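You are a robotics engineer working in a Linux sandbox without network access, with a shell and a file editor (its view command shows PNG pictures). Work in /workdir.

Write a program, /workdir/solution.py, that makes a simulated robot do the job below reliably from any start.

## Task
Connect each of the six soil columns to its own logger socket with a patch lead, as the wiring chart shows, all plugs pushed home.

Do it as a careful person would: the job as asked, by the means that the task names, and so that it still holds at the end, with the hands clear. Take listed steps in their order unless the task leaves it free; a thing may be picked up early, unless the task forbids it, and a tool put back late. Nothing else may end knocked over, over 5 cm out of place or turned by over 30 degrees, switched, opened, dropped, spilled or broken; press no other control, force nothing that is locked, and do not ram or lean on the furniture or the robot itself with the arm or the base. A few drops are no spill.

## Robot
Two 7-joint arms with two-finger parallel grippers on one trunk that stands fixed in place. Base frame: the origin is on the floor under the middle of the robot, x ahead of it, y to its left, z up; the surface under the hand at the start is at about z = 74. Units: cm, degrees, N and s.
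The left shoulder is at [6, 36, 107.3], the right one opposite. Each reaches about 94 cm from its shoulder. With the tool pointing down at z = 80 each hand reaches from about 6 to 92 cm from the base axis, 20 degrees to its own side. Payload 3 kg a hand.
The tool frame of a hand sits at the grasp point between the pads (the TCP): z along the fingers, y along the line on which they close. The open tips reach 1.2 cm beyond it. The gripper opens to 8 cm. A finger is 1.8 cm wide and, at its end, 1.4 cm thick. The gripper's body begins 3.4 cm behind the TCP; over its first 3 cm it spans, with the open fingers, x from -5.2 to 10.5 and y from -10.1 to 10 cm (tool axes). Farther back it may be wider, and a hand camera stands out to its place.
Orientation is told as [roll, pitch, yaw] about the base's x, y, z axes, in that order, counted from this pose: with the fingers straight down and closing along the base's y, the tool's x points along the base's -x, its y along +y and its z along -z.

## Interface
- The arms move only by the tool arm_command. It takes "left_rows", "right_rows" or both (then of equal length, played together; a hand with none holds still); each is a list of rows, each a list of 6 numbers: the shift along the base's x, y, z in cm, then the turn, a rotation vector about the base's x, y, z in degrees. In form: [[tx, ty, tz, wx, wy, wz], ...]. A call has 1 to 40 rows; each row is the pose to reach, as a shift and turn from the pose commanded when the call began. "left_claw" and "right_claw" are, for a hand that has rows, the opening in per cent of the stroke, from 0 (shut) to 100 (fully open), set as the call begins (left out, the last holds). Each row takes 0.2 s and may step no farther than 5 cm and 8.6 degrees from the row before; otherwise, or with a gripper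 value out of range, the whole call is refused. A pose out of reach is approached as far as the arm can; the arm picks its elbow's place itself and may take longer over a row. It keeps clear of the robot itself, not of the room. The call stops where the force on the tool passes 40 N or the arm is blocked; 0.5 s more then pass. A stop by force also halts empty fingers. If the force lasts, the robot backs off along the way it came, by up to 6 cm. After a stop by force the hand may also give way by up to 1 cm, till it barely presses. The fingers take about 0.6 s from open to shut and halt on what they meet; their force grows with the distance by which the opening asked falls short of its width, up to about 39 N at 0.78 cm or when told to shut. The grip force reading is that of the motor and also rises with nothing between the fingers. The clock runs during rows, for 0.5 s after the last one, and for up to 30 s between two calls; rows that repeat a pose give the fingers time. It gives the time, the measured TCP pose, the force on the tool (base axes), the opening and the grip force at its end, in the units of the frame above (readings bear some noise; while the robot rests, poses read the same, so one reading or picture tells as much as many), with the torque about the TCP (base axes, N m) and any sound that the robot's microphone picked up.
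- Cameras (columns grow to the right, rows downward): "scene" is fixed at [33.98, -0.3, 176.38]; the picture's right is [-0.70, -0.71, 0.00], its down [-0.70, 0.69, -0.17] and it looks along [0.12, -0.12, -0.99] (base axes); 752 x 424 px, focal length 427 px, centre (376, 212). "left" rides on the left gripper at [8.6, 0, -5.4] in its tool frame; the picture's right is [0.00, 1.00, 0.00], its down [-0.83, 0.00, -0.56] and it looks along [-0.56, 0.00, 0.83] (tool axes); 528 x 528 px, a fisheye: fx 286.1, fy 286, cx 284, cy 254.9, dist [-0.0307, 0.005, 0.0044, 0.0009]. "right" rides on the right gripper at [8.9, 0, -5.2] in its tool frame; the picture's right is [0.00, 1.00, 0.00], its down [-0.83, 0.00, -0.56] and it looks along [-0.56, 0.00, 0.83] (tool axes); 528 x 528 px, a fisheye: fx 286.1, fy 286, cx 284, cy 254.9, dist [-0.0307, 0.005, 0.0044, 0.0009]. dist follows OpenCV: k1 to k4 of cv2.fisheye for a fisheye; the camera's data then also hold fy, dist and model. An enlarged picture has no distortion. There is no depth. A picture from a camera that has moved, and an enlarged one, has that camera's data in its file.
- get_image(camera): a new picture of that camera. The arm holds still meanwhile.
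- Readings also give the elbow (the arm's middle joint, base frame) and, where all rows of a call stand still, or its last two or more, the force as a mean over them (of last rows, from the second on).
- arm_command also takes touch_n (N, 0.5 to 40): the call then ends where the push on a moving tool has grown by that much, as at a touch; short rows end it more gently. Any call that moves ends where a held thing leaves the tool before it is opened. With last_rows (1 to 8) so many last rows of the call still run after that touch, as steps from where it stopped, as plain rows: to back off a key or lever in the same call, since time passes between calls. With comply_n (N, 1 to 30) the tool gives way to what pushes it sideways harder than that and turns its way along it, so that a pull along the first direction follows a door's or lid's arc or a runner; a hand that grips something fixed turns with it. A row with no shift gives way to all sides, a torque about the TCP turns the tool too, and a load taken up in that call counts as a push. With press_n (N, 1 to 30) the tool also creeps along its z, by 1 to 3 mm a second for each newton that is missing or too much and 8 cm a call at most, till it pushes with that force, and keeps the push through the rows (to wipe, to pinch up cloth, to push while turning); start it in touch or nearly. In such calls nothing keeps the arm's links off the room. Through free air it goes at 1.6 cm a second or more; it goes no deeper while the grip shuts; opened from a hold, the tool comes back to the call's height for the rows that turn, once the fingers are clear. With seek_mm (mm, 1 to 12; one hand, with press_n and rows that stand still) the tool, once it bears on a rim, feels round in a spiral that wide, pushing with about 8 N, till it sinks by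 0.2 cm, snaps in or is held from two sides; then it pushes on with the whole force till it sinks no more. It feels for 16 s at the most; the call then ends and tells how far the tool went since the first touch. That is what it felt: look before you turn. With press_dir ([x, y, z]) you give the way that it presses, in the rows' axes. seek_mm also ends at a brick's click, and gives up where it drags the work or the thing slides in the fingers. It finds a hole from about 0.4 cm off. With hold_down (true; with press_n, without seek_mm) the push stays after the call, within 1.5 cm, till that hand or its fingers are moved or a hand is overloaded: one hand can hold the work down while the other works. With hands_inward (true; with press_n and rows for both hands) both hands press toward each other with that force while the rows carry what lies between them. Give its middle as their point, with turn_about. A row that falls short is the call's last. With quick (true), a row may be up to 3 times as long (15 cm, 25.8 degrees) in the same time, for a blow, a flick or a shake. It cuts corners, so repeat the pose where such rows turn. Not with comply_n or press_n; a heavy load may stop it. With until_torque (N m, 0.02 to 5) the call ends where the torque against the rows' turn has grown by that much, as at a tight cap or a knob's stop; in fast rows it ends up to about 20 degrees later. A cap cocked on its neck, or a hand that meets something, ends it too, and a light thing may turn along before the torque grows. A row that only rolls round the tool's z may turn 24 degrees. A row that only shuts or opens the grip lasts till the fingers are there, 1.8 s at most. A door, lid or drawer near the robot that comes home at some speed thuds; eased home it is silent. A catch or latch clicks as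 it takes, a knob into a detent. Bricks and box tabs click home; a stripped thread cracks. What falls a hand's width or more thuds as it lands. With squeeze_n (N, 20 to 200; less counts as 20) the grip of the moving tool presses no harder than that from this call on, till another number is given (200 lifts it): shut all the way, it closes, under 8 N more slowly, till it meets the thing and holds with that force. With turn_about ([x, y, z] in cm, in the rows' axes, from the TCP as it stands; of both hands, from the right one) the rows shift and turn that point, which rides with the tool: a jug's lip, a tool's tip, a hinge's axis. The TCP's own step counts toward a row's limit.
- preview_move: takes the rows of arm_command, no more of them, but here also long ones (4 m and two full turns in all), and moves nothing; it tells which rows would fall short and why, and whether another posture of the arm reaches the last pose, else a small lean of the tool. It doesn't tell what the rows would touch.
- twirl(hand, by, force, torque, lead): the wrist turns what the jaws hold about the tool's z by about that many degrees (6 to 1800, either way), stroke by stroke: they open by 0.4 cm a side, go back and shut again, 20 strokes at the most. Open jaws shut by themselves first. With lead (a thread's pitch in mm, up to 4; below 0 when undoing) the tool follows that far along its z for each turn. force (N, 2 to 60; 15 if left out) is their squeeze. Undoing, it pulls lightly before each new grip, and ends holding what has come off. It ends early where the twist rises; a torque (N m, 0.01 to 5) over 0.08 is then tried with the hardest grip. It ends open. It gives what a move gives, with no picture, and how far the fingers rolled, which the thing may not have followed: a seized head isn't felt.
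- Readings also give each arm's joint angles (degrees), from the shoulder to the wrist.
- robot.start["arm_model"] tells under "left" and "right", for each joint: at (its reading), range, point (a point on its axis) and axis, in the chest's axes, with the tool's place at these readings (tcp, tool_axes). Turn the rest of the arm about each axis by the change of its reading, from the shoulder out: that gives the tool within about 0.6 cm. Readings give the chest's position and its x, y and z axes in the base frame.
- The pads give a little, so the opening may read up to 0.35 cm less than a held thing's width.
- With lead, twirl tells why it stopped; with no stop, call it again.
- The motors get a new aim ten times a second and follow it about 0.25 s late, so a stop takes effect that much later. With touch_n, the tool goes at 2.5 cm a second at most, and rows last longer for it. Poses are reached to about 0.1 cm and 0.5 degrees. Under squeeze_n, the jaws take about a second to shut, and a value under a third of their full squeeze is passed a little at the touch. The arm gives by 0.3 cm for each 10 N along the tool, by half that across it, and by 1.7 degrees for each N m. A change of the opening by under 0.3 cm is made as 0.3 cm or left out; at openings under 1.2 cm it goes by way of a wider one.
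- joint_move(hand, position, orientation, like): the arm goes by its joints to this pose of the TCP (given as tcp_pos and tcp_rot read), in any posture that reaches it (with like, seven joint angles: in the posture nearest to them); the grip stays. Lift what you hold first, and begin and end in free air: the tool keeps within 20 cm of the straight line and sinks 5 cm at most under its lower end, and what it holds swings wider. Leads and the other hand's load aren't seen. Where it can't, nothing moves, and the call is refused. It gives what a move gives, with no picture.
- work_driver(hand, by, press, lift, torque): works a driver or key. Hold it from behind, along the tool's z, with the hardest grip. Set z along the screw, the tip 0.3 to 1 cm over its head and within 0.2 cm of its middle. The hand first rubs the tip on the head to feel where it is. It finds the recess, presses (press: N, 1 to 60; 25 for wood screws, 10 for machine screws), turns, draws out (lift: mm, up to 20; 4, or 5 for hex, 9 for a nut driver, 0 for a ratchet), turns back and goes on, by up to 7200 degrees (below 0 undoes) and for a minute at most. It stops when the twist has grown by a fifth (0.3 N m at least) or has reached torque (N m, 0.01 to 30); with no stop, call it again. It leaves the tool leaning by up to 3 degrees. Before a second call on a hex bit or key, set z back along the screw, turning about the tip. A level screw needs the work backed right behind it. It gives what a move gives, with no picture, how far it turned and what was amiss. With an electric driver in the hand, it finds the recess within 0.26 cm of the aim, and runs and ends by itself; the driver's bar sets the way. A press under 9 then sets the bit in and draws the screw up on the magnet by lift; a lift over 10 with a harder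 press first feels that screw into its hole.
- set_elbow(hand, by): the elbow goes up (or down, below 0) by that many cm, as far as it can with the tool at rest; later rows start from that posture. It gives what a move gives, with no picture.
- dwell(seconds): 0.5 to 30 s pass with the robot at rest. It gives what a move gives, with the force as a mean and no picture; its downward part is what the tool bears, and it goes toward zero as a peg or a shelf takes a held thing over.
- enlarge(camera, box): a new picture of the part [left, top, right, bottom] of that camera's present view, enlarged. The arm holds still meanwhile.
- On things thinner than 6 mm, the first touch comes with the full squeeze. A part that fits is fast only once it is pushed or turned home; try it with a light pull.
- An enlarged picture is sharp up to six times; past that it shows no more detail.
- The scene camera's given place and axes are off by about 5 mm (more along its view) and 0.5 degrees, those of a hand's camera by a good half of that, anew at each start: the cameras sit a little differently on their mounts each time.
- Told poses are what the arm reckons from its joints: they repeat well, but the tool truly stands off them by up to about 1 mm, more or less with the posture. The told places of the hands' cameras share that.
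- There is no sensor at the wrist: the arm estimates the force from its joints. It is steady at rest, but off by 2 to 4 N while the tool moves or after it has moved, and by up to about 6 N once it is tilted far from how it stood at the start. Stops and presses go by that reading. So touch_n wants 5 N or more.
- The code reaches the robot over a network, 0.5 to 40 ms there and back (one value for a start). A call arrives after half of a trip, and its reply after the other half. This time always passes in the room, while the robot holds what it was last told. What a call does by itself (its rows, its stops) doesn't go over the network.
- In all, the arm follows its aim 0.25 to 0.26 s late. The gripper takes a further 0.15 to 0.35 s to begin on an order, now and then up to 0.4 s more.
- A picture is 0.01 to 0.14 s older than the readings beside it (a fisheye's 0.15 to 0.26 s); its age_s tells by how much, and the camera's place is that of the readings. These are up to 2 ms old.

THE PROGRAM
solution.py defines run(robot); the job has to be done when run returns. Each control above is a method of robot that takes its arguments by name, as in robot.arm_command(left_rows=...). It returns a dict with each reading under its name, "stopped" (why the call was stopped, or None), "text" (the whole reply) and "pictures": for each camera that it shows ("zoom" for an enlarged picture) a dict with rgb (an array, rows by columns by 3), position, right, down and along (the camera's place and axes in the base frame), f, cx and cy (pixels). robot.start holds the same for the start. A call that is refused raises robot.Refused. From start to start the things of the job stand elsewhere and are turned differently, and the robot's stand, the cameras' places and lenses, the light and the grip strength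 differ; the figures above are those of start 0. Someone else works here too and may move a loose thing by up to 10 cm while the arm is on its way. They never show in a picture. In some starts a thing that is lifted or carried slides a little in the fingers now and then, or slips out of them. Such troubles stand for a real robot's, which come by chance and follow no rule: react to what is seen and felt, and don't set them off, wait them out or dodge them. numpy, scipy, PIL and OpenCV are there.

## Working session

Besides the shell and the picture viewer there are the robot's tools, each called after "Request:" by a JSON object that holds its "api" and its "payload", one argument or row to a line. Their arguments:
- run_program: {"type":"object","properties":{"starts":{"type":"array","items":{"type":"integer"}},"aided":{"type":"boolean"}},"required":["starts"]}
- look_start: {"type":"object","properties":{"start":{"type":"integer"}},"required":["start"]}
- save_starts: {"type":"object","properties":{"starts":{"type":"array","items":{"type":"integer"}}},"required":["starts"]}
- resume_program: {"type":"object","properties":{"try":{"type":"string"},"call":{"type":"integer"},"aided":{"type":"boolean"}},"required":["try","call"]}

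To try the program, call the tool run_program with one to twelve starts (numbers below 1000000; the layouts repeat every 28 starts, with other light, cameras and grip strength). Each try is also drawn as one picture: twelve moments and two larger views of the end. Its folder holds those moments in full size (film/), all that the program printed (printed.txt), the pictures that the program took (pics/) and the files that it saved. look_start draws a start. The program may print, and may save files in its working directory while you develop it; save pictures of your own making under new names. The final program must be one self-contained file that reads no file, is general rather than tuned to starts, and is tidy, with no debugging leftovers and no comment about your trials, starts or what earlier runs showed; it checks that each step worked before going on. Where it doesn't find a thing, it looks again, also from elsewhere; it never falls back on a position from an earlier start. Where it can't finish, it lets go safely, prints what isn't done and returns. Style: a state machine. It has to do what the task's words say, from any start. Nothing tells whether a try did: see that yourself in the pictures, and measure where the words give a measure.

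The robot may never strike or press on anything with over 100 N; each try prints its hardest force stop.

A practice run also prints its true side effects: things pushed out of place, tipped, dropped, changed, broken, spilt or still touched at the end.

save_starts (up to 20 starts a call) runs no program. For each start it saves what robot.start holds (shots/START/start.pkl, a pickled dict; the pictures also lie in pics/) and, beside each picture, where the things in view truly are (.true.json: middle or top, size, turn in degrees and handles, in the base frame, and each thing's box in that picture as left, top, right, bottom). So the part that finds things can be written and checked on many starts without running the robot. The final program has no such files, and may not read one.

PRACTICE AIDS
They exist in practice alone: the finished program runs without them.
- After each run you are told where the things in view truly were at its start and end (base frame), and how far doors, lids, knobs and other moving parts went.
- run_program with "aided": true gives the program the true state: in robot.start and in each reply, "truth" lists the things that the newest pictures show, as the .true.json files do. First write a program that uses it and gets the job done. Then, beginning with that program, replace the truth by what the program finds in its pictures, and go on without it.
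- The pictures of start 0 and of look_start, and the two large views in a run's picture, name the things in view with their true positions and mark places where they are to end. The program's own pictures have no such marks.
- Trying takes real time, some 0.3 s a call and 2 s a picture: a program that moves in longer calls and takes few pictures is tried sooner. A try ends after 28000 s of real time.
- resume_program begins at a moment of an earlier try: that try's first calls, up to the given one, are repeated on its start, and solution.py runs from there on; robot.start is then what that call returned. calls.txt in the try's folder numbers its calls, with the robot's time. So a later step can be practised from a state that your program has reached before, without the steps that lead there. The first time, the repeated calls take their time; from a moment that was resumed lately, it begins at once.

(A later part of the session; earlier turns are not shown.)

```bash
cd /workdir && cat src/c_map.py
```

```text
def lead_masks(relative, blur):
    """For each lead, the pixels of its colour in an image given relative to the bench's colour.

    Tints between the bench's beige and plain grey count as no colour; glare and blur only add those.
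    A blurred edge, up to blur pixels wide, is cut at half its height.
    """
    hue, saturation, value = cv2.split(cv2.cvtColor(relative.astype(np.float32), cv2.COLOR_RGB2HSV))
    tint = saturation * np.exp(1j * np.radians(hue))
    vividness = np.abs(tint - GREY_TINT * np.clip((tint / GREY_TINT).real, -0.3, 1.3))
    gaps = np.abs(wrap(np.angle(tint - GREY_TINT / 2, deg=True)[..., None] - np.array(list(LEAD_HUES.values()))))
    chroma = (vividness * value).astype(np.float32)
    least = np.maximum(0.05, 0.45 * cv2.dilate(chroma, np.ones((2 * blur + 1,) * 2)))
    coloured = (vividness > 0.13) & (chroma > least) & (gaps.min(axis=-1) < 35.0)
    return {colour: coloured & (gaps.argmin(axis=-1) == k) for k, colour in enumerate(LEAD_HUES)}


def snagged_finger(hand, held=None):
    """The side, along the tool's y, of a finger that has a cable on the ledge over its pad; or 0."""
    view = hand.look()
    relative = cv2.GaussianBlur(view.rgb, (0, 0), 1.0) / hand.white
    for side in (-1, 1):
        ledge = grid(hand.xyz + hand.axes @ [0.0, side * hand.gap / 2, -0.6], hand.axes[:, 0], (-0.6, 0.6),
                     side * hand.axes[:, 1], (0.15, 1.3), 0.05)
        masks = lead_masks(sample(relative, view.project(ledge)), 0)
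        if any(mask.mean() > 0.12 for colour, mask in masks.items() if colour != held):
            return side
    return 0


class BenchMap:
    """A picture laid flat on the bench in front of the rig, sorted into leads and bare bench."""

    def __init__(self, view, rig, white, u_span, v_span, cell, height=BODY_HALF_WIDTH):
        self.view, self.rig, self.cell = view, rig, cell
        self.corner = np.array([u_span[0], v_span[0]])
        self.points = grid(rig.point(0, 0, height), rig.inward, u_span, rig.leftward, v_span, cell)
        relative = cv2.GaussianBlur(view.colours(self.points), (0, 0), 0.04 / cell) / white
        value = relative.max(axis=2)
        self.seen = ndimage.binary_erosion(value > 0.02, iterations=2, border_value=1)
        small = cv2.resize(value, None, fx=cell / 0.4, fy=cell / 0.4, interpolation=cv2.INTER_AREA)
        level = cv2.resize(ndimage.median_filter(small, 13), value.shape[::-1])
        wide = cv2.getStructuringElement(cv2.MORPH_ELLIPSE, (int(2.8 / cell),) * 2)
        self.leads = {colour: mask & self.seen & (cv2.dilate(cv2.erode(mask.astype(np.uint8), wide), wide, iterations=2) == 0)
                      for colour, mask in lead_masks(relative, round(0.3 / cell)).items()}
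        self.coloured = np.any(list(self.leads.values()), axis=0)
        self.dark = self.seen & (value < 0.4 * level) & (value - relative.min(axis=2) < 0.12)
        self.coloured &= ~self.dark
        self.bodies = ndimage.binary_opening(self.coloured, np.ones((round(0.8 / cell),) * 2))

    def in_line(self, points, z):
        """The places at this height that show where these points do."""
        camera = self.view.position
        return camera + (z - camera[2]) / (points[..., 2:] - camera[2]) * (points - camera)

    def cell_of(self, points):
        """Map positions (column, row) at which the camera shows these points."""
        return ((self.rig.local(self.in_line(points, self.points[0, 0, 2]))[..., :2] - self.corner) / self.cell)[..., ::-1]

    def stamp(self, image, points, value, origin=0.0):
        """Fill the outline of a convex thing as it shows in the map."""
        corners = np.round((self.cell_of(points) - origin) * 16).astype(np.int32)
        cv2.fillConvexPoly(image, cv2.convexHull(corners), value, shift=4)

    def plugs(self, colour, least_score=0.33, pitches=(0.0,)):
        """The plugs of this colour that lie in the map, best match first."""
        own = self.leads[colour] & ~self.dark
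        depth = ndimage.distance_transform_edt(cv2.morphologyEx(own.astype(np.uint8), cv2.MORPH_CLOSE, np.ones((3, 3))))
        hidden = ndimage.binary_dilation(self.others(colour), iterations=round(0.15 / self.cell)) & ~own
        found = []
        for _ in range(8):
            index = np.unravel_index(np.argmax(depth), depth.shape)
            if depth[index] * self.cell < 0.33:
                break
            depth[np.linalg.norm(self.points - self.points[index], axis=2) < 1.6] = 0.0
            found.append(self.match_plug(own, hidden, index, pitches))
        best = []
        for plug in sorted(found, key=lambda plug: -plug.score):
            if plug.score > least_score and all(np.linalg.norm(plug.xyz - other.xyz) > 1.1 for other in best):
                best.append(plug)
        return best

    def match_plug(self, own, hidden, index, pitches):
        """The best fit of a plug's body and dark boot near a cell. Other leads may hide parts of it, and
        a cable that is held up may tip it onto its nose."""
        half, slack = int(2.9 / self.cell), int(1.3 / self.cell)
        size = half + slack
        layers = [np.where(own, 1.0, np.where(hidden, 0.5, -1.0)),
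                  np.where(self.dark, 1.0, np.where(hidden, 0.4, -0.5)),
                  own * 1.0]
        layers = [np.pad(layer, size)[index[0]:index[0] + 2 * size + 1, index[1]:index[1] + 2 * size + 1]
                  .astype(np.float32) for layer in layers]
        middle, origin = self.points[index], np.array(index[::-1]) - half

        def trial(yaw, pitch):
            slope = abs(np.sin(np.radians(pitch)))
            z = middle[2] + max(BODY_HALF_LENGTH * slope, (BODY_HALF_LENGTH + PIN_LENGTH) * slope - 0.45)
            centre, axis = self.in_line(middle, z), direction(yaw, pitch)
            body, boot, core, halo = np.zeros((4, 2 * half + 1, 2 * half + 1), np.float32)
            self.stamp(halo, box_corners(centre, axis, (-1.7, 1.8), 1.05, 0.6), 1.0, origin)
            self.stamp(body, box_corners(centre, axis, (-1.25, 1.25), 0.58 - self.cell / 2, 0.58 - self.cell), 1.0, origin)
            self.stamp(boot, boot_outline(centre, axis), 1.0, origin)
            self.stamp(core, box_corners(centre, axis, (-2.1, -1.35), 0.22, 0.22), 1.0, origin)
            if (centre - self.view.position) @ axis < BODY_HALF_LENGTH:
                boot, core = core, core * (1 - body)
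            body, halo = body * (1 - boot), halo * (1 - body) * (1 - boot)
            scores = sum(weight * cv2.matchTemplate(layer, kernel, cv2.TM_CCORR) / max(kernel.sum(), 1.0)
                         for weight, layer, kernel in zip((0.75, 0.25, -0.5), layers, (body, core, halo)))
            row, column = np.unravel_index(np.argmax(scores), scores.shape)
            shift = ((row - slack) * self.rig.inward + (column - slack) * self.rig.leftward) * self.cell
            return Plug(self.in_line(middle + shift, z), wrap(yaw), float(scores[row, column]) - 0.003 * abs(pitch), pitch)

        def best_of(yaws, pitches):
            return max((trial(yaw, pitch) for yaw, pitch in product(yaws, pitches)), key=lambda plug: plug.score)

        best = best_of(np.arange(0.0, 360.0, 10.0), pitches[::2])
        best = best_of(best.yaw + np.arange(-8.0, 8.1, 4.0), pitches)
        return best_of(best.yaw + np.arange(-3.0, 3.1, 1.0), [best.pitch])

    def patch(self, middle, yaw, along, half_width, half_height=0.0):
        """The cells in which a box shows."""
        image = np.zeros(self.seen.shape, np.uint8)
        self.stamp(image, box_corners(middle, heading(yaw), along, half_width, half_height), 1)
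        return image > 0

    def area(self, mask):
        return np.count_nonzero(mask) * self.cell ** 2

    def middle(self, colour):
        return np.median(self.points[self.leads[colour]], axis=0)

    def others(self, colour):
        """The cells that show other leads, less thin fringes of mixed colour."""
        kernel = np.ones((round(0.25 / self.cell),) * 2)
        return ndimage.binary_opening(self.coloured & ~self.leads[colour], kernel)

    def clearance(self, mask, places):
        """Distance from places (u + iv) to the nearest cell of a mask or the end of the map."""
        distances = ndimage.distance_transform_edt(np.pad(self.seen & ~mask, 1)) * self.cell
        cells = (places - complex(*self.corner)) / self.cell
        return ndimage.map_coordinates(distances, [cells.real + 1.0, cells.imag + 1.0], order=1)

    def trace(self, colour, plug):
        """Follow a lead's cable from one of its plugs, also under other leads, as far as it shows.

        Each spot gives the heading back toward the plug and the length from the plug's middle.
        """
        own = self.leads[colour] & ~self.dark
        depth = ndimage.distance_transform_edt(own) * self.cell
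        support = np.where(own, np.minimum(1.3 + 3.0 * depth, 1.9), 0.8 * (self.coloured | self.dark)).astype(np.float32)
        first, step, turns = BODY_HALF_LENGTH + BOOT_LENGTH, 0.6, np.radians(np.arange(-21.0, 21.1, 7.0))
        column, row = self.cell_of(plug.xyz - first * heading(plug.yaw))
        ways = -np.exp(1j * np.radians(plug.yaw - self.rig.yaw + np.repeat([-15.0, 0.0, 15.0], 5)))
        paths = (row + 1j * column + 1j * ways * np.tile(np.linspace(-0.4, 0.4, 5), 3) / self.cell)[:, None]
        scores, best_score, best = np.zeros(len(ways)), 1.0, None
        for _ in range(round((LEAD_LENGTH - 2.0 * first) / step)):
            ways = np.outer(ways, np.exp(1j * turns))
            ends = paths[:, -1:] + ways * step / self.cell
            fresh = np.all(np.abs(ends[..., None] - paths[:, None, :-3]) > 0.38 / self.cell, axis=2)
            gains = sample(support, np.stack([ends.imag, ends.real], axis=-1))
            scores = scores[:, None] + np.where(fresh, gains, np.minimum(gains, 0.6)) - 0.9 - 2.5 * turns ** 2
            ways, ends, scores = ways.ravel(), ends.ravel(), scores.ravel()
            order = np.argsort(-scores)
            states = np.round(ends * self.cell / 0.15) + 1e4 * np.round(np.angle(ways) / 0.15)
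            keep = order[np.sort(np.unique(states[order], return_index=True)[1])[:300]]
            paths, ways, scores = np.column_stack([paths[keep // len(turns)], ends[keep]]), ways[keep], scores[keep]
            if scores[0] > best_score:
                best_score, best = scores[0], paths[0]
        if best is None:
            return []
        points = self.points[0, 0] + self.cell * (np.outer(best.real, self.rig.inward) + np.outer(best.imag, self.rig.leftward))
        tangents = ndimage.gaussian_filter1d(points, 1.0, axis=0, order=1, mode="nearest")
        return [Spot(point, bearing(-tangent), first + step * k) for k, (point, tangent) in enumerate(zip(points, tangents))]

    def crossings(self, colour, plugs):
        """For each lead, the places (rig frame) where it lies over the legs that run from these plugs."""
        course = np.zeros(self.seen.shape, np.uint8)
        for plug in plugs:
            leg = [plug.xyz] + [spot.xyz for spot in self.trace(colour, plug) if spot.length < LEAD_LENGTH / 2]
            cv2.polylines(course, [np.round(self.cell_of(np.array(leg))).astype(np.int32)], False, 1)
        return {other: self.rig.local(self.points[mask & (course > 0)]) for other, mask in self.leads.items()}

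    def clutter(self, colour, spots):
        """For each spot of a cable, the offsets of the nearby cells that show anything but this stretch of it."""
        shown = self.coloured | self.dark
        things, foreign = self.points[shown], self.others(colour)[shown]
        tree, line = cKDTree(things), np.array([spot.xyz for spot in spots])
        for k, spot in enumerate(spots):
            near = tree.query_ball_point(spot.xyz, 3.4)
            distances = np.linalg.norm(things[near][:, None] - line, axis=2)
            aside = np.abs(np.arange(len(line)) - k)
            other_strand = np.any((distances < 0.4) & (aside > 12), axis=1)
            yield things[near][foreign[near] | other_strand | (distances[:, aside < 5].min(axis=1) > 0.55)] - spot.xyz


def cross_axes(axis):
    """The level and the upward direction at right angles to an axis."""
    side = np.cross(UP, axis) / np.linalg.norm(axis[:2])
    return side, np.cross(axis, side)


def box_corners(middle, axis, along, half_width, half_height):
    side, top = cross_axes(axis)
    return np.array([middle + a * axis + b * side + c * top
                     for c in (-half_height, half_height) for a in along for b in (-half_width, half_width)])


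def ring(middle, axis, radius):
    side, top = cross_axes(axis)
    turns = np.radians(np.arange(0, 360, 30))[:, None]
    return middle + radius * (np.cos(turns) * side + np.sin(turns) * top)


def boot_outline(middle, axis):
    return np.vstack([ring(middle - BODY_HALF_LENGTH * axis, axis, 0.42),
                      ring(middle - (BODY_HALF_LENGTH + BOOT_LENGTH) * axis, axis, 0.28)])


def fit_plug(view, white, colour, middle, yaw):
    """Shift along, rise and pitch of a plug seen from behind, against its expected middle, and the match."""
    relative = cv2.GaussianBlur(cv2.resize(view.rgb, None, fx=0.5, fy=0.5, interpolation=cv2.INTER_AREA), (0, 0), 1.0) / white
    own, brightness, side = lead_masks(relative, 0)[colour], relative.max(axis=2), heading(yaw + 90.0)
    slack = np.array([0.8, 0.9, 30.0])
    bounds = np.sort(view.project(middle + np.outer([-1.3, -0.9, -0.6, 0.6, 0.9, 1.3], side))[:, 0] / 2).astype(int).clip(0)
    left, _, within, _, right = (own[:, first:last].sum(axis=1, keepdims=True) for first, last in zip(bounds, bounds[1:]))
    edged = (within >= 3) & (left + right < 3)  # glare whitens the top face but not its edges
    edged[:max(int(view.project(middle - BODY_HALF_LENGTH * heading(yaw) - 0.1 * UP)[1] / 2), 0)] = False
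    on_top = np.where(edged | own, 0.7, -0.7)
    on_body = np.where(own, 1.0, np.where(brightness < 0.2, 0.0, -1.0))
    on_boot = np.where(~own & (brightness < 0.45), 2.0, -2.0)

    def match(params):
        centre, axis = middle + params[0] * heading(yaw) + params[1] * UP, direction(yaw, params[2])
        body = box_corners(centre, axis, (-1.25, 1.25), 0.57, 0.57)
        tail = centre - (BODY_HALF_LENGTH + BOOT_LENGTH) * axis
        cable = np.vstack([ring(tail, axis, 0.2), ring(tail - 2.0 * axis, axis, 0.2)])
        parts = ((body[4:], on_top), (body[[0, 1, 4, 5]], on_body), (boot_outline(centre, axis), on_boot), (cable, 0.3 * on_body))
        drawn = np.zeros(own.shape, np.uint8)
        for label, (points, _) in enumerate(parts, 1):
            corners = np.round((view.project(points) - 0.5) * 8).astype(np.int32)
            cv2.fillConvexPoly(drawn, cv2.convexHull(corners), label, shift=4)
        return sum(gain[drawn == label].sum() for label, (_, gain) in enumerate(parts, 1)), np.count_nonzero(drawn) + 1.0

    def merit(params):
        return match(params)[0] / nominal_area - 0.03 * np.sum((params / slack) ** 2)

    nominal_area = match(np.zeros(3))[1]
    trials = np.stack(np.meshgrid([0.0], np.linspace(-1, 1, 13), np.linspace(-1, 1, 11)), axis=-1).reshape(-1, 3) * slack
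    best = max(trials, key=merit)
    for size in (0.25, 0.1):
        best = minimize(lambda params: -merit(params), best, method="Nelder-Mead",
                        options={"initial_simplex": best + np.vstack([np.zeros(3), np.diag(slack) * size]), "maxfev": 120}).x
    gain, area = match(best)
    return best, gain / area
```

```bash
cd /workdir && sed -n 1,330p src/d_job.py
```

```text
def grip_pose(plug, lift=0.15):
    """The hand's pose that takes a plug with the fingertips that far over its underside."""
    axis, rise = direction(plug.yaw, plug.pitch), tip_drop(GRIP_TILT) + lift - BODY_HALF_WIDTH
    return Pose(plug.xyz - GRIP_BACK * axis + rise * cross_axes(axis)[1], plug.yaw, GRIP_TILT + min(plug.pitch + 9.0, 0.0))


def cable_pose(spot, yaw, tilt):
    """The hand's pose that takes a cable with the fingertips on the bench."""
    return Pose(np.r_[spot.xyz[:2], BENCH_Z + tip_drop(tilt)], yaw, tilt)


def total_score(plugs):
    return sum(plug.score for plug in plugs)


def cable_gap(skew):
    """The opening that fits over a cable which runs at this angle to the fingers' faces."""
    return 1.4 + 2.0 * FINGER_HALF_WIDTH * np.tan(np.radians(abs(skew)))


def finger_room(bench, plug, aside):
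    """The cells that the open fingers sweep beside a plug, with the hand that far to its left."""
    middle = plug.xyz + aside * heading(plug.yaw + 90.0) - 0.3 * UP
    return (bench.patch(middle, plug.yaw, (-1.7, 0.5), OPEN_GAP / 2 + FINGER_THICKNESS + 0.1)
            & ~bench.patch(plug.xyz, plug.yaw, (-2.4, 1.6), 0.8, 0.6))


def best_aside(bench, plug):
    """How far to a plug's left the hand goes down so that the fingers keep off other things."""
    def trouble(aside):
        room = finger_room(bench, plug, aside)
        return 4.0 * bench.area(room & bench.bodies) + bench.area(room & bench.coloured) + 0.2 * abs(aside)

    return min((0.0, -0.35, 0.35), key=trouble)


def is_covered(bench, colour, plug):
    """Whether another lead lies over the plug's rear, or some other plug lies where a finger has to go."""
    over = bench.others(colour) & bench.patch(plug.xyz, plug.yaw, (-1.4, 0.5), 0.4, 0.3)
    return bench.area(over) > 0.2 or bench.area(bench.bodies & finger_room(bench, plug, best_aside(bench, plug))) > 0.3


class Job:
    """The state machine: each state does one step and returns the next state, or None at the end."""

    MAX_STEPS, MAX_TURNS, MAX_SETBACKS_PER_TURN, MAX_RESEATS = 400, 3, 6, 3

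    def __init__(self, robot):
        self.robot = robot
        self.hands = [Hand(robot, name) for name in SIDE]
        self.hand = self.hands[0]
        self.rig = None
        self.chart = {}  # column's socket -> logger socket
        self.wiring = {}  # lead's colour -> its two sockets, in working order
        self.plugged = {}  # socket -> colour of the plug that sits in it
        self.proud = {}  # socket -> how far its plug stands short of home
        self.home_marks = {}  # socket -> the hand that saw its plug home, and where
        self.reseats = Counter()
        self.lost_turns = Counter()  # lead's colour -> how often it was put off
        self.last_seen = {}  # lead's colour -> where along the bench it lay
        self.colour = self.socket = self.plug = self.bench = None
        self.loose = []  # the present lead's plugs that lie on the bench
        self.snapped = False
        self.misses = Counter()  # hand -> its failed picks since the plug was last moved
        self.bad_spots = []
        self.setbacks = self.hauls = 0

    def run(self):
        state = self.calibrate
        for _ in range(self.MAX_STEPS):
            try:
                state = state()
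            except (Setback, self.robot.Refused) as trouble:
                print(f"Setback: {trouble}")
                state = self.recover if self.wiring else None
            if state is None:
                break
        self.finish()

    # Getting to know the rig

    def calibrate(self):
        for hand in self.hands:
            for shift in ([0, 0, 0], [-12, 0, 3], [0, 10 * hand.side, 0], [-8, 0, -8]):
                hand.move(hand.shifted(shift), gap=FULL_GAP)
                error, share = measure_mount(hand)
                if share > 0.55:
                    hand.mount_error = error
                    break
        return self.find_rig

    def find_rig(self):
        for ahead, aside in ((None, None), (58.0, 20.0), (66.0, 32.0), (48.0, 20.0)):
            for hand in self.hands if ahead else ():
                hand.travel(Pose(np.array([ahead, aside * hand.side, 110.0]), 0.0, 0.0))
            glimpse = find_logger([hand.look() for hand in self.hands])
            if glimpse:
                self.rig = find_logger([self.view_from(hand, glimpse.pose(-5.0, 10.0 * hand.side, 31.0, tilt=15.0))
                                        for hand in self.hands[::-1]]) or glimpse
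                return self.measure_rig
        raise Setback("the logger is not to be seen")

    def measure_rig(self):
        for u, w, places in ((-11.0, 10.0, (6.0, 24.0)), (-9.0, 8.0, (3.0, 15.0, 28.0)), (-13.0, 12.0, (9.0, 20.0, 31.0))):
            views = [self.view_from(hand, self.rig.pose(u, v * hand.side, w, tilt=15.0))
                     for hand in self.hands for v in places]
            rig = fit_rig(views, self.rig)
            if rig:
                self.rig = rig
                return self.read_chart
        raise Setback("the sockets are not to be seen")

    def read_chart(self):
        """Match each column's soil to a swatch on the chart, until two clear readings agree."""
        readings = Counter()
        for u, v, w in ((-4.0, 12.0, 31.0), (-3.0, 18.0, 34.0), (-5.0, 8.0, 28.0), (-2.0, 14.0, 36.0)):
            views = {hand.side: self.view_from(hand, self.rig.pose(u, v * hand.side, w, tilt=15.0))
                     for hand in self.hands[::-1]}
            soils = [soil_colour(views[np.sign(SOCKET_V[index])], self.rig, index) for index in COLUMN_SOCKETS]
            for view in views.values():
                order, misfit, margin = match_soils(soils, read_swatches(view, self.rig))
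                if misfit < 0.16 and margin > 0.08:
                    readings[order] += 1
            for order, count in readings.most_common(1):
                if count >= 2:
                    self.chart = dict(zip(COLUMN_SOCKETS, order))
                    return self.plan_wiring
        raise Setback("the wiring chart cannot be read")

    def plan_wiring(self):
        """Give each lead a column on its own side of the bench, and put the work in order.

        A connected lead bows out over the bench, so the side whose plugs reach into the middle goes first,
        and the shortest connection, which bows out farthest, goes last. The column's end comes before
        the logger's: the lead then swings about its bend and its other plug stays put.
        """
        maps, plugs = {}, {colour: [] for colour in LEAD_HUES}
        for v in (16.0, 30.0, 5.0):
            for hand in self.hands:
                bench = self.overview(v * hand.side, hand)
                for colour in LEAD_HUES:
                    found = bench.plugs(colour)[:2]
                    if total_score(found) > total_score(plugs[colour]):
                        maps[colour], plugs[colour] = bench, found
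            if all(total_score(found) > 1.0 for found in plugs.values()):
                break
        for colour in LEAD_HUES:
            self.last_seen[colour] = self.rig.local(maps[colour].middle(colour))[1] if colour in maps else 0.0
        leads = sorted(LEAD_HUES, key=self.last_seen.get)
        sides = {1: leads[3:], -1: leads[:3]}
        for side in sorted(sides, key=lambda side: min((side * self.rig.flat(plug.xyz).imag for colour in sides[side]
                                                        for plug in plugs[colour]), default=0.0)):
            inner, middle, outer = sorted((index for index in COLUMN_SOCKETS if SOCKET_V[index] * side > 0),
                                          key=lambda index: side * SOCKET_V[index])
            for colour, column in zip(self.order_leads(sides[side], maps, plugs, inner), (inner, outer, middle)):
                self.wiring[colour] = column, self.chart[column]
        self.last_seen = {colour: 0.7 * v for colour, v in self.last_seen.items()}
        return self.choose_lead

    def order_leads(self, colours, maps, plugs, first_socket):
        """From the rig outward, and upper leads before those under them. A lead that has to be moved off
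        the rig waits, if it can, until the next one has made room for it."""
        seen = [colour for colour in colours if colour in maps]
        queue = sorted(seen, key=lambda colour: -max(self.rig.flat(plug.xyz).real for plug in plugs[colour]))
        if queue and self.hugs_rig(plugs[queue[0]]):
            bends = [spot for spot in maps[queue[0]].trace(queue[0], plugs[queue[0]][0]) if abs(spot.length - LEAD_LENGTH / 2) < 1.0]
            if any(hand_clearance(self.rig, cable_pose(spot, self.rig.yaw, 18.0), [first_socket]) > 0.7 for spot in bends):
                queue[:2] = queue[1::-1]
        cover = {colour: maps[colour].crossings(colour, plugs[colour]) for colour in queue}
        order = []
        while queue:
            order.append(min(queue, key=lambda colour: any(len(cover[colour][other]) > len(cover[other][colour]) + 2
                                                           for other in queue)))
            queue.remove(order[-1])
        return order + [colour for colour in colours if colour not in maps]

    # Connecting a lead

    def choose_lead(self):
        if any(hand.heard_pop for hand in self.hands):
            self.inspect(self.plugged)
        for index in self.to_reseat():
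            self.colour, self.socket = self.plugged[index], index
            return self.reseat
        if self.setbacks >= self.MAX_SETBACKS_PER_TURN:
            self.wiring[self.colour] = self.wiring.pop(self.colour)
            self.lost_turns[self.colour] += 1
            self.start_afresh()
        for colour in self.to_connect():
            self.colour, self.socket = colour, self.open_sockets(colour)[0]
            return self.survey
        return self.check_all

    def survey(self):
        """Find the lead's loose plugs and decide whether one can be taken where it lies."""
        wanted, last, sightings = len(self.open_sockets(self.colour)), self.last_seen[self.colour], []
        for v in last - np.copysign(1.0, last) * np.array([0.0, 15.0, -15.0, 35.0]):
            bench = self.overview(np.clip(v, -32.0, 32.0))
            plugs = self.loose_plugs(bench)[:wanted]
            sightings.append((bench, plugs))
            if len(plugs) == wanted and plugs[-1].score > 0.55 - 0.07 * len(sightings):
                break
        self.bench, self.loose = max(sightings, key=lambda sighting: total_score(sighting[1]))
        if self.loose:
            self.last_seen[self.colour] = np.mean([self.rig.flat(plug.xyz).imag for plug in self.loose])
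        else:
            self.inspect({self.socket: self.colour})
            if self.socket in self.plugged:
                return self.choose_lead
        self.loose.sort(key=lambda plug: -self.rig.flat(plug.xyz).real)
        free = [plug for plug in self.loose if self.has_room(grip_pose(plug), 0.5)
                and not is_covered(self.bench, self.colour, plug) and self.hand_for(grip_pose(plug), self.home_pose(self.socket))]
        misses = sum(self.misses.values())
        if free and misses < 2 and (self.hauls or not self.is_hemmed_in()):
            self.plug = free[misses % len(free)]
            return self.pick
        return self.haul

    def pick(self):
        plug = self.plug
        hand = self.use(self.hand_for(grip_pose(plug), self.home_pose(self.socket)))
        self.misses[hand] += 1
        for _ in range(3):
            if not hand.travel(hand.unwound(Pose(plug.xyz + 8.0 * UP, plug.yaw, GRIP_TILT)), OPEN_GAP):
                raise Setback(f"the {self.colour} plug is out of the {hand.name} hand's reach")
            bench = self.close_map(plug.xyz, 5.0)
            found = [other for other in self.loose_plugs(bench, pitches=PLUG_PITCHES) if np.linalg.norm(other.xyz - plug.xyz) < 2.5]
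            if not found or found[0].score < 0.45:
                raise Setback(f"the {self.colour} plug is no longer where it was seen")
            turned, plug = abs(wrap(found[0].yaw - plug.yaw)), found[0]
            if turned < 20.0:
                break
        aside = best_aside(bench, plug)
        grip = grip_pose(plug, 0.48 if bench.area(bench.coloured & finger_room(bench, plug, aside)) > 0.1 else 0.15)
        self.grasp(Pose(grip.xyz + aside * heading(plug.yaw + 90.0), hand.yaw + wrap(plug.yaw - hand.yaw), grip.tilt),
                   "plug", (0.95, 1.3))
        self.draw_out(plug.yaw, GRIP_BACK)
        hand.hover(4.5)
        if snagged_finger(hand, held=self.colour):
            raise Setback(f"another lead has come up with the {self.colour} plug")
        return self.carry

    def carry(self):
        hand, rig, goal = self.hand, self.rig, SOCKET_V[self.socket]
        u, v, _ = rig.local(hand.xyz)
        hand.go(Pose(rig.point(min(u, -12.0), v, 11.0), hand.yaw, GRIP_TILT), rig.pose(-11.0, goal, 11.0, tilt=GRIP_TILT),
                rig.pose(-7.5, goal, 9.5, tilt=GRIP_TILT), touch_n=GUARD_N)
        return self.insert

    def insert(self):
        """See how the plug sits in the fingers, level it, and feel its pin into the hole."""
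        hand, rig, hole = self.hand, self.rig, self.rig.socket(self.socket)
        offset = GRIP_BACK * rig.inward - (tip_drop(GRIP_TILT) + 0.25 - BODY_HALF_WIDTH) * UP
        tilt = GRIP_TILT
        for _ in range(4):
            hand.go(Pose(hole - 5.0 * rig.inward - offset, rig.yaw, tilt), step=2.0, touch_n=GUARD_N)
            view = hand.look_closely(hand.xyz + offset, 55)
            (along, rise, pitch), match = fit_plug(view, hand.white, self.colour, hand.xyz + offset, hand.yaw)
            if match < 0.25 or hand.gap < 0.9:
                raise Setback(f"the {self.colour} plug does not sit in the fingers")
            offset = offset + along * rig.inward + rise * UP
            correction = np.clip(tilt - pitch, 16.0, 34.0) - tilt if abs(pitch) > 4.0 else 0.0
            if abs(pitch + correction) > 7.0:
                raise Setback(f"the {self.colour} plug has turned in the fingers")
            if abs(correction) > 1.0:
                tilt += correction
                offset = Rotation.from_rotvec(-correction * rig.leftward, degrees=True).apply(offset)
                continue
            to_tip = offset + (BODY_HALF_LENGTH + PIN_LENGTH) * direction(rig.yaw, pitch)
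            hand.go(Pose(hole - 0.7 * rig.inward - to_tip, rig.yaw, tilt), step=1.0, touch_n=GUARD_N)
            reply = hand.command([[0.0] * 6] * 5, press_n=PUSH_N, press_dir=rig.inward.tolist(), seek_mm=6)
            self.snapped = heard(reply, "snap")
            if self.snapped or rig.local(hand.xyz + to_tip)[0] > 0.5:
                return self.push_home
        raise Setback(f"the {self.colour} plug does not go in")

    def push_home(self):
        """Push on in short steps until the plug has snapped in and bears on its seat, or until the
        arm's force limit stops it; then ease off."""
        hand, step = self.hand, 0.08 * self.rig.inward
        aim = hand.xyz
        for count in (8, 7, 4, 4, 4):
            reply = hand.command([[*(step * (k + 1)).tolist(), 0.0, 0.0, 0.0] for k in range(count)])
            aim = aim + step * count
            self.snapped |= heard(reply, "snap")
            if hand.stopped:
                return self.release
            if self.snapped and hand.force @ self.rig.inward < -10.0:
                break
        hand.command([[*(hand.xyz + step - aim).tolist(), 0.0, 0.0, 0.0]] * 3)
        return self.release

    def release(self):
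        self.plugged[self.socket] = self.colour
        self.let_go()
        self.inspect({self.socket: self.colour}, known_home=self.snapped)
        if self.socket not in self.plugged:
            raise Setback(f"the {self.colour} plug did not stay in its socket")
        self.start_afresh()
        return self.choose_lead

    def reseat(self):
        """Take hold again of a plug that stands short of home."""
        self.reseats[self.socket] += 1
        self.snapped = False
        grip = self.home_pose(self.socket, self.proud[self.socket])
        hand = self.use(self.hand_for(grip) or self.hand)
        if not hand.travel(grip._replace(xyz=grip.xyz + 6.0 * UP), OPEN_GAP):
            raise Setback(f"the {self.colour} plug is out of the {hand.name} hand's reach")
        self.grasp(grip, "seated plug", (0.95, 1.75))
        return self.push_home

    def haul(self):
        """Take the lead by its cable and lay an awkward plug, or both, down where the hand can get at it."""
        self.setbacks += 0.5
        self.hauls += 1
        hand, grip, gap, spot, trailing = self.choose_cable_grip()
        self.bad_spots.append(spot.xyz)
        self.use(hand)
        start, end = self.choose_laying(grip, spot, trailing)
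        place = self.locate_cable(grip, gap, spot)
        self.grasp(grip._replace(xyz=np.r_[place[:2], max(BENCH_Z + 0.03, place[2] - 0.75) + tip_drop(grip.tilt)]),
                   "cable", (0.1, 0.6))
        if spot.length < 10.0:
            self.draw_out(spot.yaw, spot.length)
        u, v, _ = self.rig.local(hand.xyz)
        heights = [8.0] if self.tethers() else [8.0, start.xyz[2] - BENCH_Z]
        hand.go(hand.shifted(4.0 * UP), *(Pose(self.rig.point(min(u, -12.0), v, w), grip.yaw, grip.tilt) for w in heights),
```

```bash
cd /workdir && sed -n 331,640p src/d_job.py
```

```text
                start, touch_n=GUARD_N)
        self.last_seen[self.colour] = self.rig.flat(start.xyz).imag
        self.bad_spots.append(start.xyz)
        self.misses.clear()
        hand.move(end, touch_n=GUARD_N)
        self.slacken()
        self.let_go()
        return self.choose_lead

    # Checking and ending

    def check_all(self):
        self.inspect(self.plugged)
        return self.choose_lead if self.to_connect() or self.to_reseat() else None

    def recover(self):
        self.setbacks += 1
        self.slacken()
        self.let_go()
        return self.choose_lead

    def finish(self):
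        for step in ([self.let_go] if self.wiring else []) + [hand.park for hand in self.hands]:
            try:
                step()
            except (Setback, self.robot.Refused) as trouble:
                print(f"Setback: {trouble}")
        home = self.plugged.keys() - self.proud.keys()
        undone = [index - 5 for index in COLUMN_SOCKETS if not {index, self.chart.get(index)} <= home]
        print(f"Not connected: columns {undone}, counted from the left." if undone else "All six columns are connected.")

    # Helpers

    def start_afresh(self):
        self.setbacks, self.hauls, self.bad_spots = 0, 0, []
        self.misses.clear()

    def open_sockets(self, colour):
        return [index for index in self.wiring[colour] if index not in self.plugged]

    def to_connect(self):
        return [colour for colour in self.wiring if self.open_sockets(colour) and self.lost_turns[colour] < self.MAX_TURNS]

    def to_reseat(self):
        return [index for index in self.proud if self.reseats[index] < self.MAX_RESEATS]

    def tethers(self):
        """The sockets that hold the present lead."""
        return [index for index, colour in self.plugged.items() if colour == self.colour]

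    def hugs_rig(self, plugs):
        return any(self.rig.flat(plug.xyz).real > -12.0 and not self.has_room(grip_pose(plug), 0.5) for plug in plugs)

    def is_hemmed_in(self):
        """Whether the present lead is all loose and lies too close to the rig for the hand, or deep under
        a connected lead, round which a carried plug would wind it."""
        if self.tethers():
            return False
        crossings = self.bench.crossings(self.colour, self.loose)
        return self.hugs_rig(self.loose) or any(np.count_nonzero(crossings[colour][:, 0] > -18.5) > 2
                                                for colour in self.plugged.values())

    def home_pose(self, index, short=0.0):
        """The hand's pose that holds a plug in this socket, that far short of home."""
        return grip_pose(self.rig.seated_plug(index, short))

    def has_room(self, pose, margin, gap=3.0):
        return hand_clearance(self.rig, pose, self.plugged, gap) > margin

    def hand_for(self, *poses, bias=6.0):
        """The hand that gets to all these poses most easily, with a bias to the working one; or None."""
        able = [hand for hand in self.hands if hand.strain(*poses) < OUT_OF_REACH]
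        return min(able, default=None,
                   key=lambda hand: hand.strain(*poses) + 15.0 * self.misses[hand] - bias * (hand is self.hand))

    def use(self, hand):
        """Make this the working hand, with the other one out of the way."""
        for other in self.hands:
            if other is not hand:
                other.park()
        self.hand = hand
        return hand

    def view_from(self, hand, pose):
        self.use(hand).travel(pose)
        return hand.look()

    def overview(self, v, hand=None):
        pose = self.rig.pose(-14.0, v, 26.0, tilt=-15.0)
        hand = self.use(hand or self.hand_for(pose, bias=20.0) or self.hand)
        hand.retire(pose)
        view = hand.look()
        hand.white = bench_colour(view, self.rig)
        return BenchMap(view, self.rig, hand.white, (-33.0, 0.3), (max(v - 36.0, -52.0), min(v + 36.0, 52.0)), 0.1)

    def close_map(self, point, reach):
        u, v, _ = self.rig.local(point)
        view = self.hand.look_closely(point, 22.0 * reach)
        return BenchMap(view, self.rig, self.hand.white, (u - reach, min(u + reach, 1.0)), (v - reach, v + reach), 0.05)

    def loose_plugs(self, bench, **options):
        seated = [bench.cell_of(self.rig.seated_plug(index).xyz) for index in self.tethers()]
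        return [plug for plug in bench.plugs(self.colour, **options)
                if all(np.linalg.norm(bench.cell_of(plug.xyz) - cell) * bench.cell > 2.0 for cell in seated)]

    def grasp(self, grip, part, widths):
        hand = self.hand
        if self.socket not in self.plugged and not self.has_room(grip, 0.15):
            raise Setback(f"there is no room for the hand at the {self.colour} {part}")
        hand.go(grip._replace(xyz=grip.xyz + 3.0 * UP))
        hand.move(grip, step=0.5, touch_n=7.0)
        if hand.xyz[2] > grip.xyz[2] + 0.35:
            raise Setback("the fingers met something on the way down")
        hand.set_gap(0.0)
        if not widths[0] < hand.gap < widths[1]:
            raise Setback(f"the fingers closed to {hand.gap} cm, not on the {self.colour} {part} alone")

    def draw_out(self, yaw, length):
        """Pull a plug that is held that far behind its middle back from under any lead that crosses it."""
        hand, bench, length = self.hand, self.bench, length + BODY_HALF_LENGTH + PIN_LENGTH
        ahead = bench.patch(np.r_[hand.xyz[:2], BENCH_Z + BODY_HALF_WIDTH], yaw, (0.5, length), 0.5)
        back = hand.shifted(0.7 * UP - min(length, 9.0) * heading(yaw))
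        if bench.area(ahead & bench.others(self.colour)) > 0.1 and self.has_room(back, 0.3):
            hand.go(back, touch_n=GUARD_N)

    def slacken(self):
        """Give way to whatever has stopped the working hand, keeping in front of the rig."""
        hand = self.hand
        pull = hand.force * [1.0, 1.0, 0.0]
        u, v, w = self.rig.local(hand.xyz + 7.0 * pull / max(np.linalg.norm(pull), 4.0))
        if hand.stopped and w > 4.0:
            hand.move(Pose(self.rig.point(np.clip(u, -26.0, -13.0), v, w), hand.yaw, hand.tilt), touch_n=GUARD_N)

    def let_go(self):
        """Lay down whatever the working hand carries and lift the fingers free. They open as wide as
        there is room for, or a springy cable would stay on the ledge over a pad."""
        hand = self.hand
        if hand.shut and self.rig.local(hand.xyz)[2] > 3.5 and self.socket not in self.plugged:
            self.come_down(13.0)
        elif self.rig.local(hand.xyz)[2] < 3.0:
            hand.hover(RELEASE_HEIGHT)
        for _ in range(4):
            if hand.shut or hand.xyz[2] < BENCH_Z + 10.0:
                hand.set_gap(next((gap for gap in (FULL_GAP, 5.5, 3.5) if self.has_room(hand.pose, 0.1, gap)), OPEN_GAP))
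                hand.hover(11.0)
            outward = snagged_finger(hand) * hand.axes[:, 1]
            if not outward.any():
                return
            self.come_down(14.0 + 6.0 * max(outward @ self.rig.inward, 0.0))
            hand.set_gap(FULL_GAP)
            hand.move(hand.shifted(6.0 * outward), touch_n=GUARD_N)
        raise Setback(f"a cable hangs on the {hand.name} hand")

    def come_down(self, distance):
        """Lower the working hand to just over the bench, at least that far in front of the rig."""
        hand = self.hand
        u, v, w = self.rig.local(hand.xyz)
        hand.move(Pose(self.rig.point(np.clip(u, -26.0, -distance), np.clip(v, -38.0, 38.0), w), hand.yaw, hand.tilt),
                  touch_n=GUARD_N)
        hand.hover(RELEASE_HEIGHT)

    def inspect(self, expected, known_home=False):
        """Look at these sockets from above and note whether the expected plugs are in them and home.

        A plug that was just heard to snap in is home; where it shows is the mark for later looks.
        """
        for index in sorted(expected, key=lambda index: (self.inspector(index) is not self.hand, SOCKET_V[index])):
            colour, hand = expected[index], self.use(self.inspector(index))
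            reading = self.shortfall(index, colour)
            self.plugged.pop(index, None)
            self.proud.pop(index, None)
            if reading is None:
                continue
            self.plugged[index] = colour
            if known_home and abs(reading) < 0.5:
                self.home_marks[index] = hand, reading
            usual = np.median([mark for _, mark in self.home_marks.values()] or [0.0])
            short = reading - max(usual, self.home_marks.get(index, (hand, usual))[1])
            if short > 0.2:
                self.proud[index] = short
        if expected is self.plugged:
            for hand in self.hands:
                hand.heard_pop = False

    def inspector(self, index):
        if index in self.home_marks:
            return self.home_marks[index][0]
        return self.hand_for(self.rig.pose(-5.0, SOCKET_V[index], 18.0), bias=40.0) or self.hand

    def shortfall(self, index, colour):
        """How far the plug in this socket shows short of home, or None if no such plug shows there."""
        hand, middle = self.hand, self.rig.seated_plug(index).xyz
        for u, aside in ((-5.0, 0.0), (-4.0, 4.0), (-4.0, -4.0)):
            hand.travel(self.rig.pose(u, SOCKET_V[index] + aside, 18.0))
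            view = hand.look_closely(middle, 60)
            bench = BenchMap(view, self.rig, hand.white, (-6.0, 1.0), SOCKET_V[index] + np.array([-2.5, 2.5]), 0.05, SOCKET_W)
            for plug in bench.plugs(colour):
                along, across, _ = (middle - plug.xyz) @ self.rig.axes
                if abs(across) < 0.5 and abs(wrap(plug.yaw - self.rig.yaw)) < 15.0 and -0.5 < along < 1.8:
                    return along
        return None

    def cable_traces(self):
        """The present lead's cable, as spots counted from a loose plug; the trace to prefer comes first."""
        bench = self.bench
        traces = [bench.trace(self.colour, plug) for plug in self.loose]
        for index in self.tethers():
            spots = bench.trace(self.colour, self.rig.seated_plug(index))
            traces.append([Spot(spot.xyz, spot.yaw + 180.0, LEAD_LENGTH - spot.length) for spot in spots[::-1]])
        if not self.loose:
            traces += [bench.trace(self.colour, plug) for plug in self.loose_plugs(bench, least_score=0.0)[:2]]
        return filter(None, traces)

    def choose_cable_grip(self):
        """Where and how to take the cable: at the very tip of its bend, which moves the whole lead and keeps
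        its plugs apart, or else close behind one plug."""
        bench, hemmed_in, best_cost, best = self.bench, self.is_hemmed_in(), np.inf, None
        for rank, spots in enumerate(self.cable_traces()):
            for spot, clutter in zip(spots, bench.clutter(self.colour, spots)):
                if not 4.2 < spot.length < 30.0 or self.rig.flat(spot.xyz).real < -30.0:
                    continue
                by_bend = spot.length > 20.0 and len(self.loose) == 2
                toll = 15.0 * sum(np.linalg.norm((spot.xyz - bad)[:2]) < 2.0 for bad in self.bad_spots)
                toll += 12.0 * any(spot is last for last in spots[-2:] + spots[:2])
                for skew in (0.0, -20.0, 20.0, -35.0, 35.0):
                    yaw = spot.yaw + skew
                    if by_bend:
                        trailing = bearing(sum(plug.xyz - spot.xyz for plug in self.loose))
                        cost = (0.15 * abs(abs(wrap(yaw - trailing)) - 95.0) + 0.3 * abs(spot.length - LEAD_LENGTH / 2)
                                + 5.0 * (self.hauls - 1))
                    else:
                        trailing, cost = yaw, spot.length + 5.0 * rank + 10.0 * hemmed_in
                    in_way = bench.area((np.abs(clutter @ heading(yaw)) < FINGER_HALF_WIDTH + 0.2) & (
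                        np.abs(clutter @ heading(yaw + 90.0)) < cable_gap(skew) / 2 + FINGER_THICKNESS + 0.2))
                    cost += toll + 0.15 * abs(skew) + min(200.0 * in_way, 30.0) + 20.0 * in_way
                    for tilt, flip, hand in product((0.0, 10.0, 18.0), (0.0, 180.0), self.hands):
                        if cost + 0.2 * tilt >= best_cost:
                            break
                        pose = hand.unwound(cable_pose(spot, yaw + flip, tilt))
                        total = cost + 0.2 * tilt + 0.3 * (hand.strain(pose) - 50.0) + 0.02 * abs(hand.twist(pose))
                        if total < best_cost and hand.strain(pose) < OUT_OF_REACH and self.has_room(pose, 0.5):
                            best_cost, best = total, CableGrip(hand, pose, cable_gap(skew), spot, trailing)
        if best is None:
            raise Setback(f"there is no place to take the {self.colour} cable")
        return best

    def choose_laying(self, grip, spot, trailing):
        """The poses between which the working hand descends to lay the trailing plug on bare bench,
        well off the rig, and so that the lead's bend neither hangs over the edge nor strains at its socket."""
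        bench, rig, hand, tethers = self.bench, self.rig, self.hand, self.tethers()
        length, whole = min(spot.length, LEG_LENGTH + 2.0), spot.length > 20.0 and not tethers
        u, v, yaw = (axis.ravel() for axis in np.meshgrid(
            np.arange(-26.0, -10.0, 1.25), np.arange(-38.0, 38.1, 2.0), np.arange(-120.0, 120.1, 15.0)))
        place, way, turn = u + 1j * v, np.exp(1j * np.radians(yaw)), wrap(rig.yaw + yaw - trailing)
        held, bend, socket = place - length * way, place - LEG_LENGTH * way, 1j * SOCKET_V[(tethers or [self.socket])[0]]
        others, elbow_room = bench.others(self.colour), 7.0 + 10.0 * np.sin(np.radians(np.minimum(np.abs(yaw) + 15.0, 90.0)))

        def crowding(places):
            return (0.9 * np.maximum(places.real + elbow_room, 0.0) + 0.5 * np.maximum(-24.0 - places.real, 0.0)
                    - 0.6 * np.minimum(bench.clearance(others, places), 3.0)
                    - 0.8 * np.minimum(bench.clearance(bench.bodies & (others | (not whole)), places), 7.0))

        cost = np.max([crowding(place + 1j * aside * way) for aside in ((-3.0, 3.0) if whole else (0.0,))], axis=0)
        cost += (0.6 if tethers else 0.3) * np.maximum(np.abs(bend - socket) - 23.0, 0.0)
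        cost += 0.15 * np.maximum(15.0 - np.abs(bend - socket), 0.0)
        cost += 0.6 * (np.abs(bend.real - np.clip(bend.real, -29.0, -7.0)) + np.maximum(np.abs(bend.imag) - 42.0, 0.0))
        cost += 0.0 if whole else 0.12 * np.abs(bend - rig.flat(spot.xyz - (LEG_LENGTH - length) * heading(trailing)))
        cost += 0.03 * np.abs(held - rig.flat(spot.xyz)) + 0.008 * np.abs(turn)
        cost += 2.0 * sum(np.abs(place - rig.flat(bad)) < 3.0 for bad in self.bad_spots)
        slack = LEAD_LENGTH - length - 4.0 if tethers else np.inf
        height = np.minimum(length + 4.0, SOCKET_W + np.sqrt(np.maximum(slack ** 2 - np.abs(place - socket) ** 2, 12.0)))
        cost += 0.3 * np.maximum(length + 3.0 - height, 0.0)
        cost += np.maximum(np.maximum(np.abs(place - socket), np.abs(held - socket)) - slack, 0.0)
        cost[(held.real < -30.0) | (np.abs(held.imag) > 45.0) | (np.abs(hand.twist(grip) + turn) > 160.0)] = np.inf
        home, best = self.home_pose(self.socket), (np.inf,)
        for k in np.argsort(cost):
            if cost[k] >= best[0]:
                break
            start = Pose(rig.point(u[k], v[k], height[k]), grip.yaw + turn[k], grip.tilt)
            end = start._replace(xyz=rig.point(held[k].real, held[k].imag, RELEASE_HEIGHT + tip_drop(grip.tilt)))
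            pick = grip_pose(Plug(rig.point(u[k], v[k], BODY_HALF_WIDTH), rig.yaw + yaw[k]))
            strain = hand.strain(start, end) + min(other.strain(pick, home) for other in self.hands)
            if cost[k] + 0.1 * (strain - 100.0) < best[0] and strain < OUT_OF_REACH and self.has_room(end, 2.0):
                best = cost[k] + 0.1 * (strain - 100.0), start, end
        if len(best) == 1:
            raise Setback(f"there is no place to lay the {self.colour} plug")
        return best[1:]

    def locate_cable(self, grip, gap, spot):
        """Where a spot of the cable truly is, from two close views: it may stand well off the bench."""
        hand, across = self.hand, heading(spot.yaw + 90.0)
        heights, offsets = np.meshgrid(np.arange(0.2, 6.1, 0.15), np.arange(-1.2, 1.21, 0.05))
        places = self.bench.in_line(spot.xyz, BENCH_Z + heights.reshape(-1, 1)) + offsets.reshape(-1, 1) * across
        stretches = places[:, None] + np.linspace(-0.7, 0.7, 8)[:, None] * heading(spot.yaw)
        support = np.ones(len(places))
        for aside in (-np.copysign(4.5, across @ self.rig.inward), 0.0):
            if not hand.travel(grip._replace(xyz=grip.xyz + 8.0 * UP + aside * across), gap):
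                raise Setback(f"the {self.colour} cable is out of the {hand.name} hand's reach")
            bench = self.close_map(spot.xyz, 7.0)
            cable = cv2.GaussianBlur(bench.leads[self.colour].astype(np.float32), (0, 0), 0.15 / bench.cell)
            support *= sample(cable, bench.cell_of(stretches)).mean(axis=1)
        best = np.argmax(np.sqrt(support) - 0.04 * heights.ravel() - 0.1 * np.abs(offsets.ravel()))
        if support[best] < 0.12:
            raise Setback(f"the {self.colour} cable is no longer where it was seen")
        return places[best]


def run(robot):
    Job(robot).run()
```

```bash
cd /workdir && ls runs | tail -15; cat st.py; cat lg.py; python3 st.py 017_start64 | head -80
```

```text
016_start51
016_start52
016_start53
017_start54
017_start55
017_start56
017_start57
017_start58
017_start59
017_start60
017_start61
017_start62
017_start63
017_start64
017_start65
import sys,re
# compact story of a run
for d in sys.argv[1:]:
    print('#####',d)
    out=[]; lastpic=''; cov=''; n=''
    for l in open(f'runs/{d}/log.txt'):
        m=re.match(r'#(\d+) pic . (\w+)',l)
        if m and m.group(2)=='overview': lastpic=m.group(1)
        m=re.match(r'#(\d+)',l)
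        if m: n=m.group(1)
        if 'loose_plugs' in l:
            q=[float(x) for x in re.findall(r'-?\d+\.?\d*',l)]
            seen=' '.join(f'[{q[k]:.0f},{q[k+1]:.0f},{q[k+3]:.0f}°]' for k in range(0,min(len(q),12),6))
        if 'is_covered' in l: cov+='C' if 'True' in l else 'f'
        if l.startswith('== survey'): cov=''
        m=re.match(r'== (pick|haul|reseat) (\w+) socket (\d+) plug (.*)',l)
        if m:
            p=re.findall(r'-?[\d.]+',m.group(4))
            ps=f'({float(p[0]):.0f},{float(p[1]):.0f},{float(p[3]):.0f}°,{p[4][1:]})' if p else 'None'
            out.append(f"\n@{lastpic} {m.group(1)} {m.group(2)[:2]}{m.group(3)} {ps if m.group(1)=='pick' else seen} {cov}")
        m=re.match(r'\s+choose_cable_grip \((\w).*, ([\d.]+)\), \S+\)$',l)
        if m: out.append(f' {m.group(1)} L{float(m.group(2)):.0f}')
        if l.startswith('!! SETBACK'): out.append(f' !!{n} '+l[11:].strip()[:60])
        m=re.match(r'\s+locate_cable .*, ([\d.]+)\]',l)
        if m: out.append(f' h{float(m.group(1))-74:.1f}')
        if re.match(r'\s+snagged_finger -?1',l): out.append(f' SNAG{n}')
        if 'POP' in l: out.append(f' POP{n}')
        if 'passed its limit' in l: out.append(f' FORCE{n}')
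        if l.startswith('== release'): out.append(' ok')
    print(''.join(out))
import sys,re
d,a,b=sys.argv[1],int(sys.argv[2]),int(sys.argv[3]); n=0
for l in open(f'runs/{d}/log.txt'):
    m=re.match(r'#(\d+)',l)
    if m: n=int(m.group(1))
    if a<=n<=b:
        l=re.sub(r"\{'touch_n': ([\d.]+)\}",r'T\1',l.rstrip()); l=re.sub(r'\s+',' ',l); l=re.sub(r"'head pan[^']*'(, )?",'',l).replace('[]',''); print(l[:210])
##### 017_start64

@29 haul pu8 [65,6,-105°] [69,4,-104°]  l L28 h0.3
@43 pick pu8 (-17,8,-111°,.90) ff ok
@66 pick pu4 (-22,10,-105°,.90) f ok
@88 pick gr6 (-15,15,-95°,.70) ff !!99 the green plug has turned in the fingers
@106 pick gr6 (-19,21,-59°,.92) ff ok
@128 pick gr2 (-5,35,-24°,.68) f ok
@151 pick re7 (-23,3,-73°,.90) ff ok
@172 pick re0 (-27,2,-85°,.87) f ok
@195 pick bl9 (-16,-8,101°,.64) ff ok
@216 pick bl1 (-19,-9,93°,.75) f ok
@239 haul or11 [71,-3,121°] [75,-1,121°]  r L27 h0.8
@254 pick or11 (-18,1,145°,.82) ff ok
@280 pick or3 (-27,-5,91°,.80) f ok
@301 pick ye10 (-22,-8,84°,.75) ff !!309 the right hand did not get to [ 69.5 -23.5  83.5]
@318 pick ye10 (-29,-12,95°,.73) ff ok
@343 pick ye5 (-13,-12,68°,.72) f ok
```

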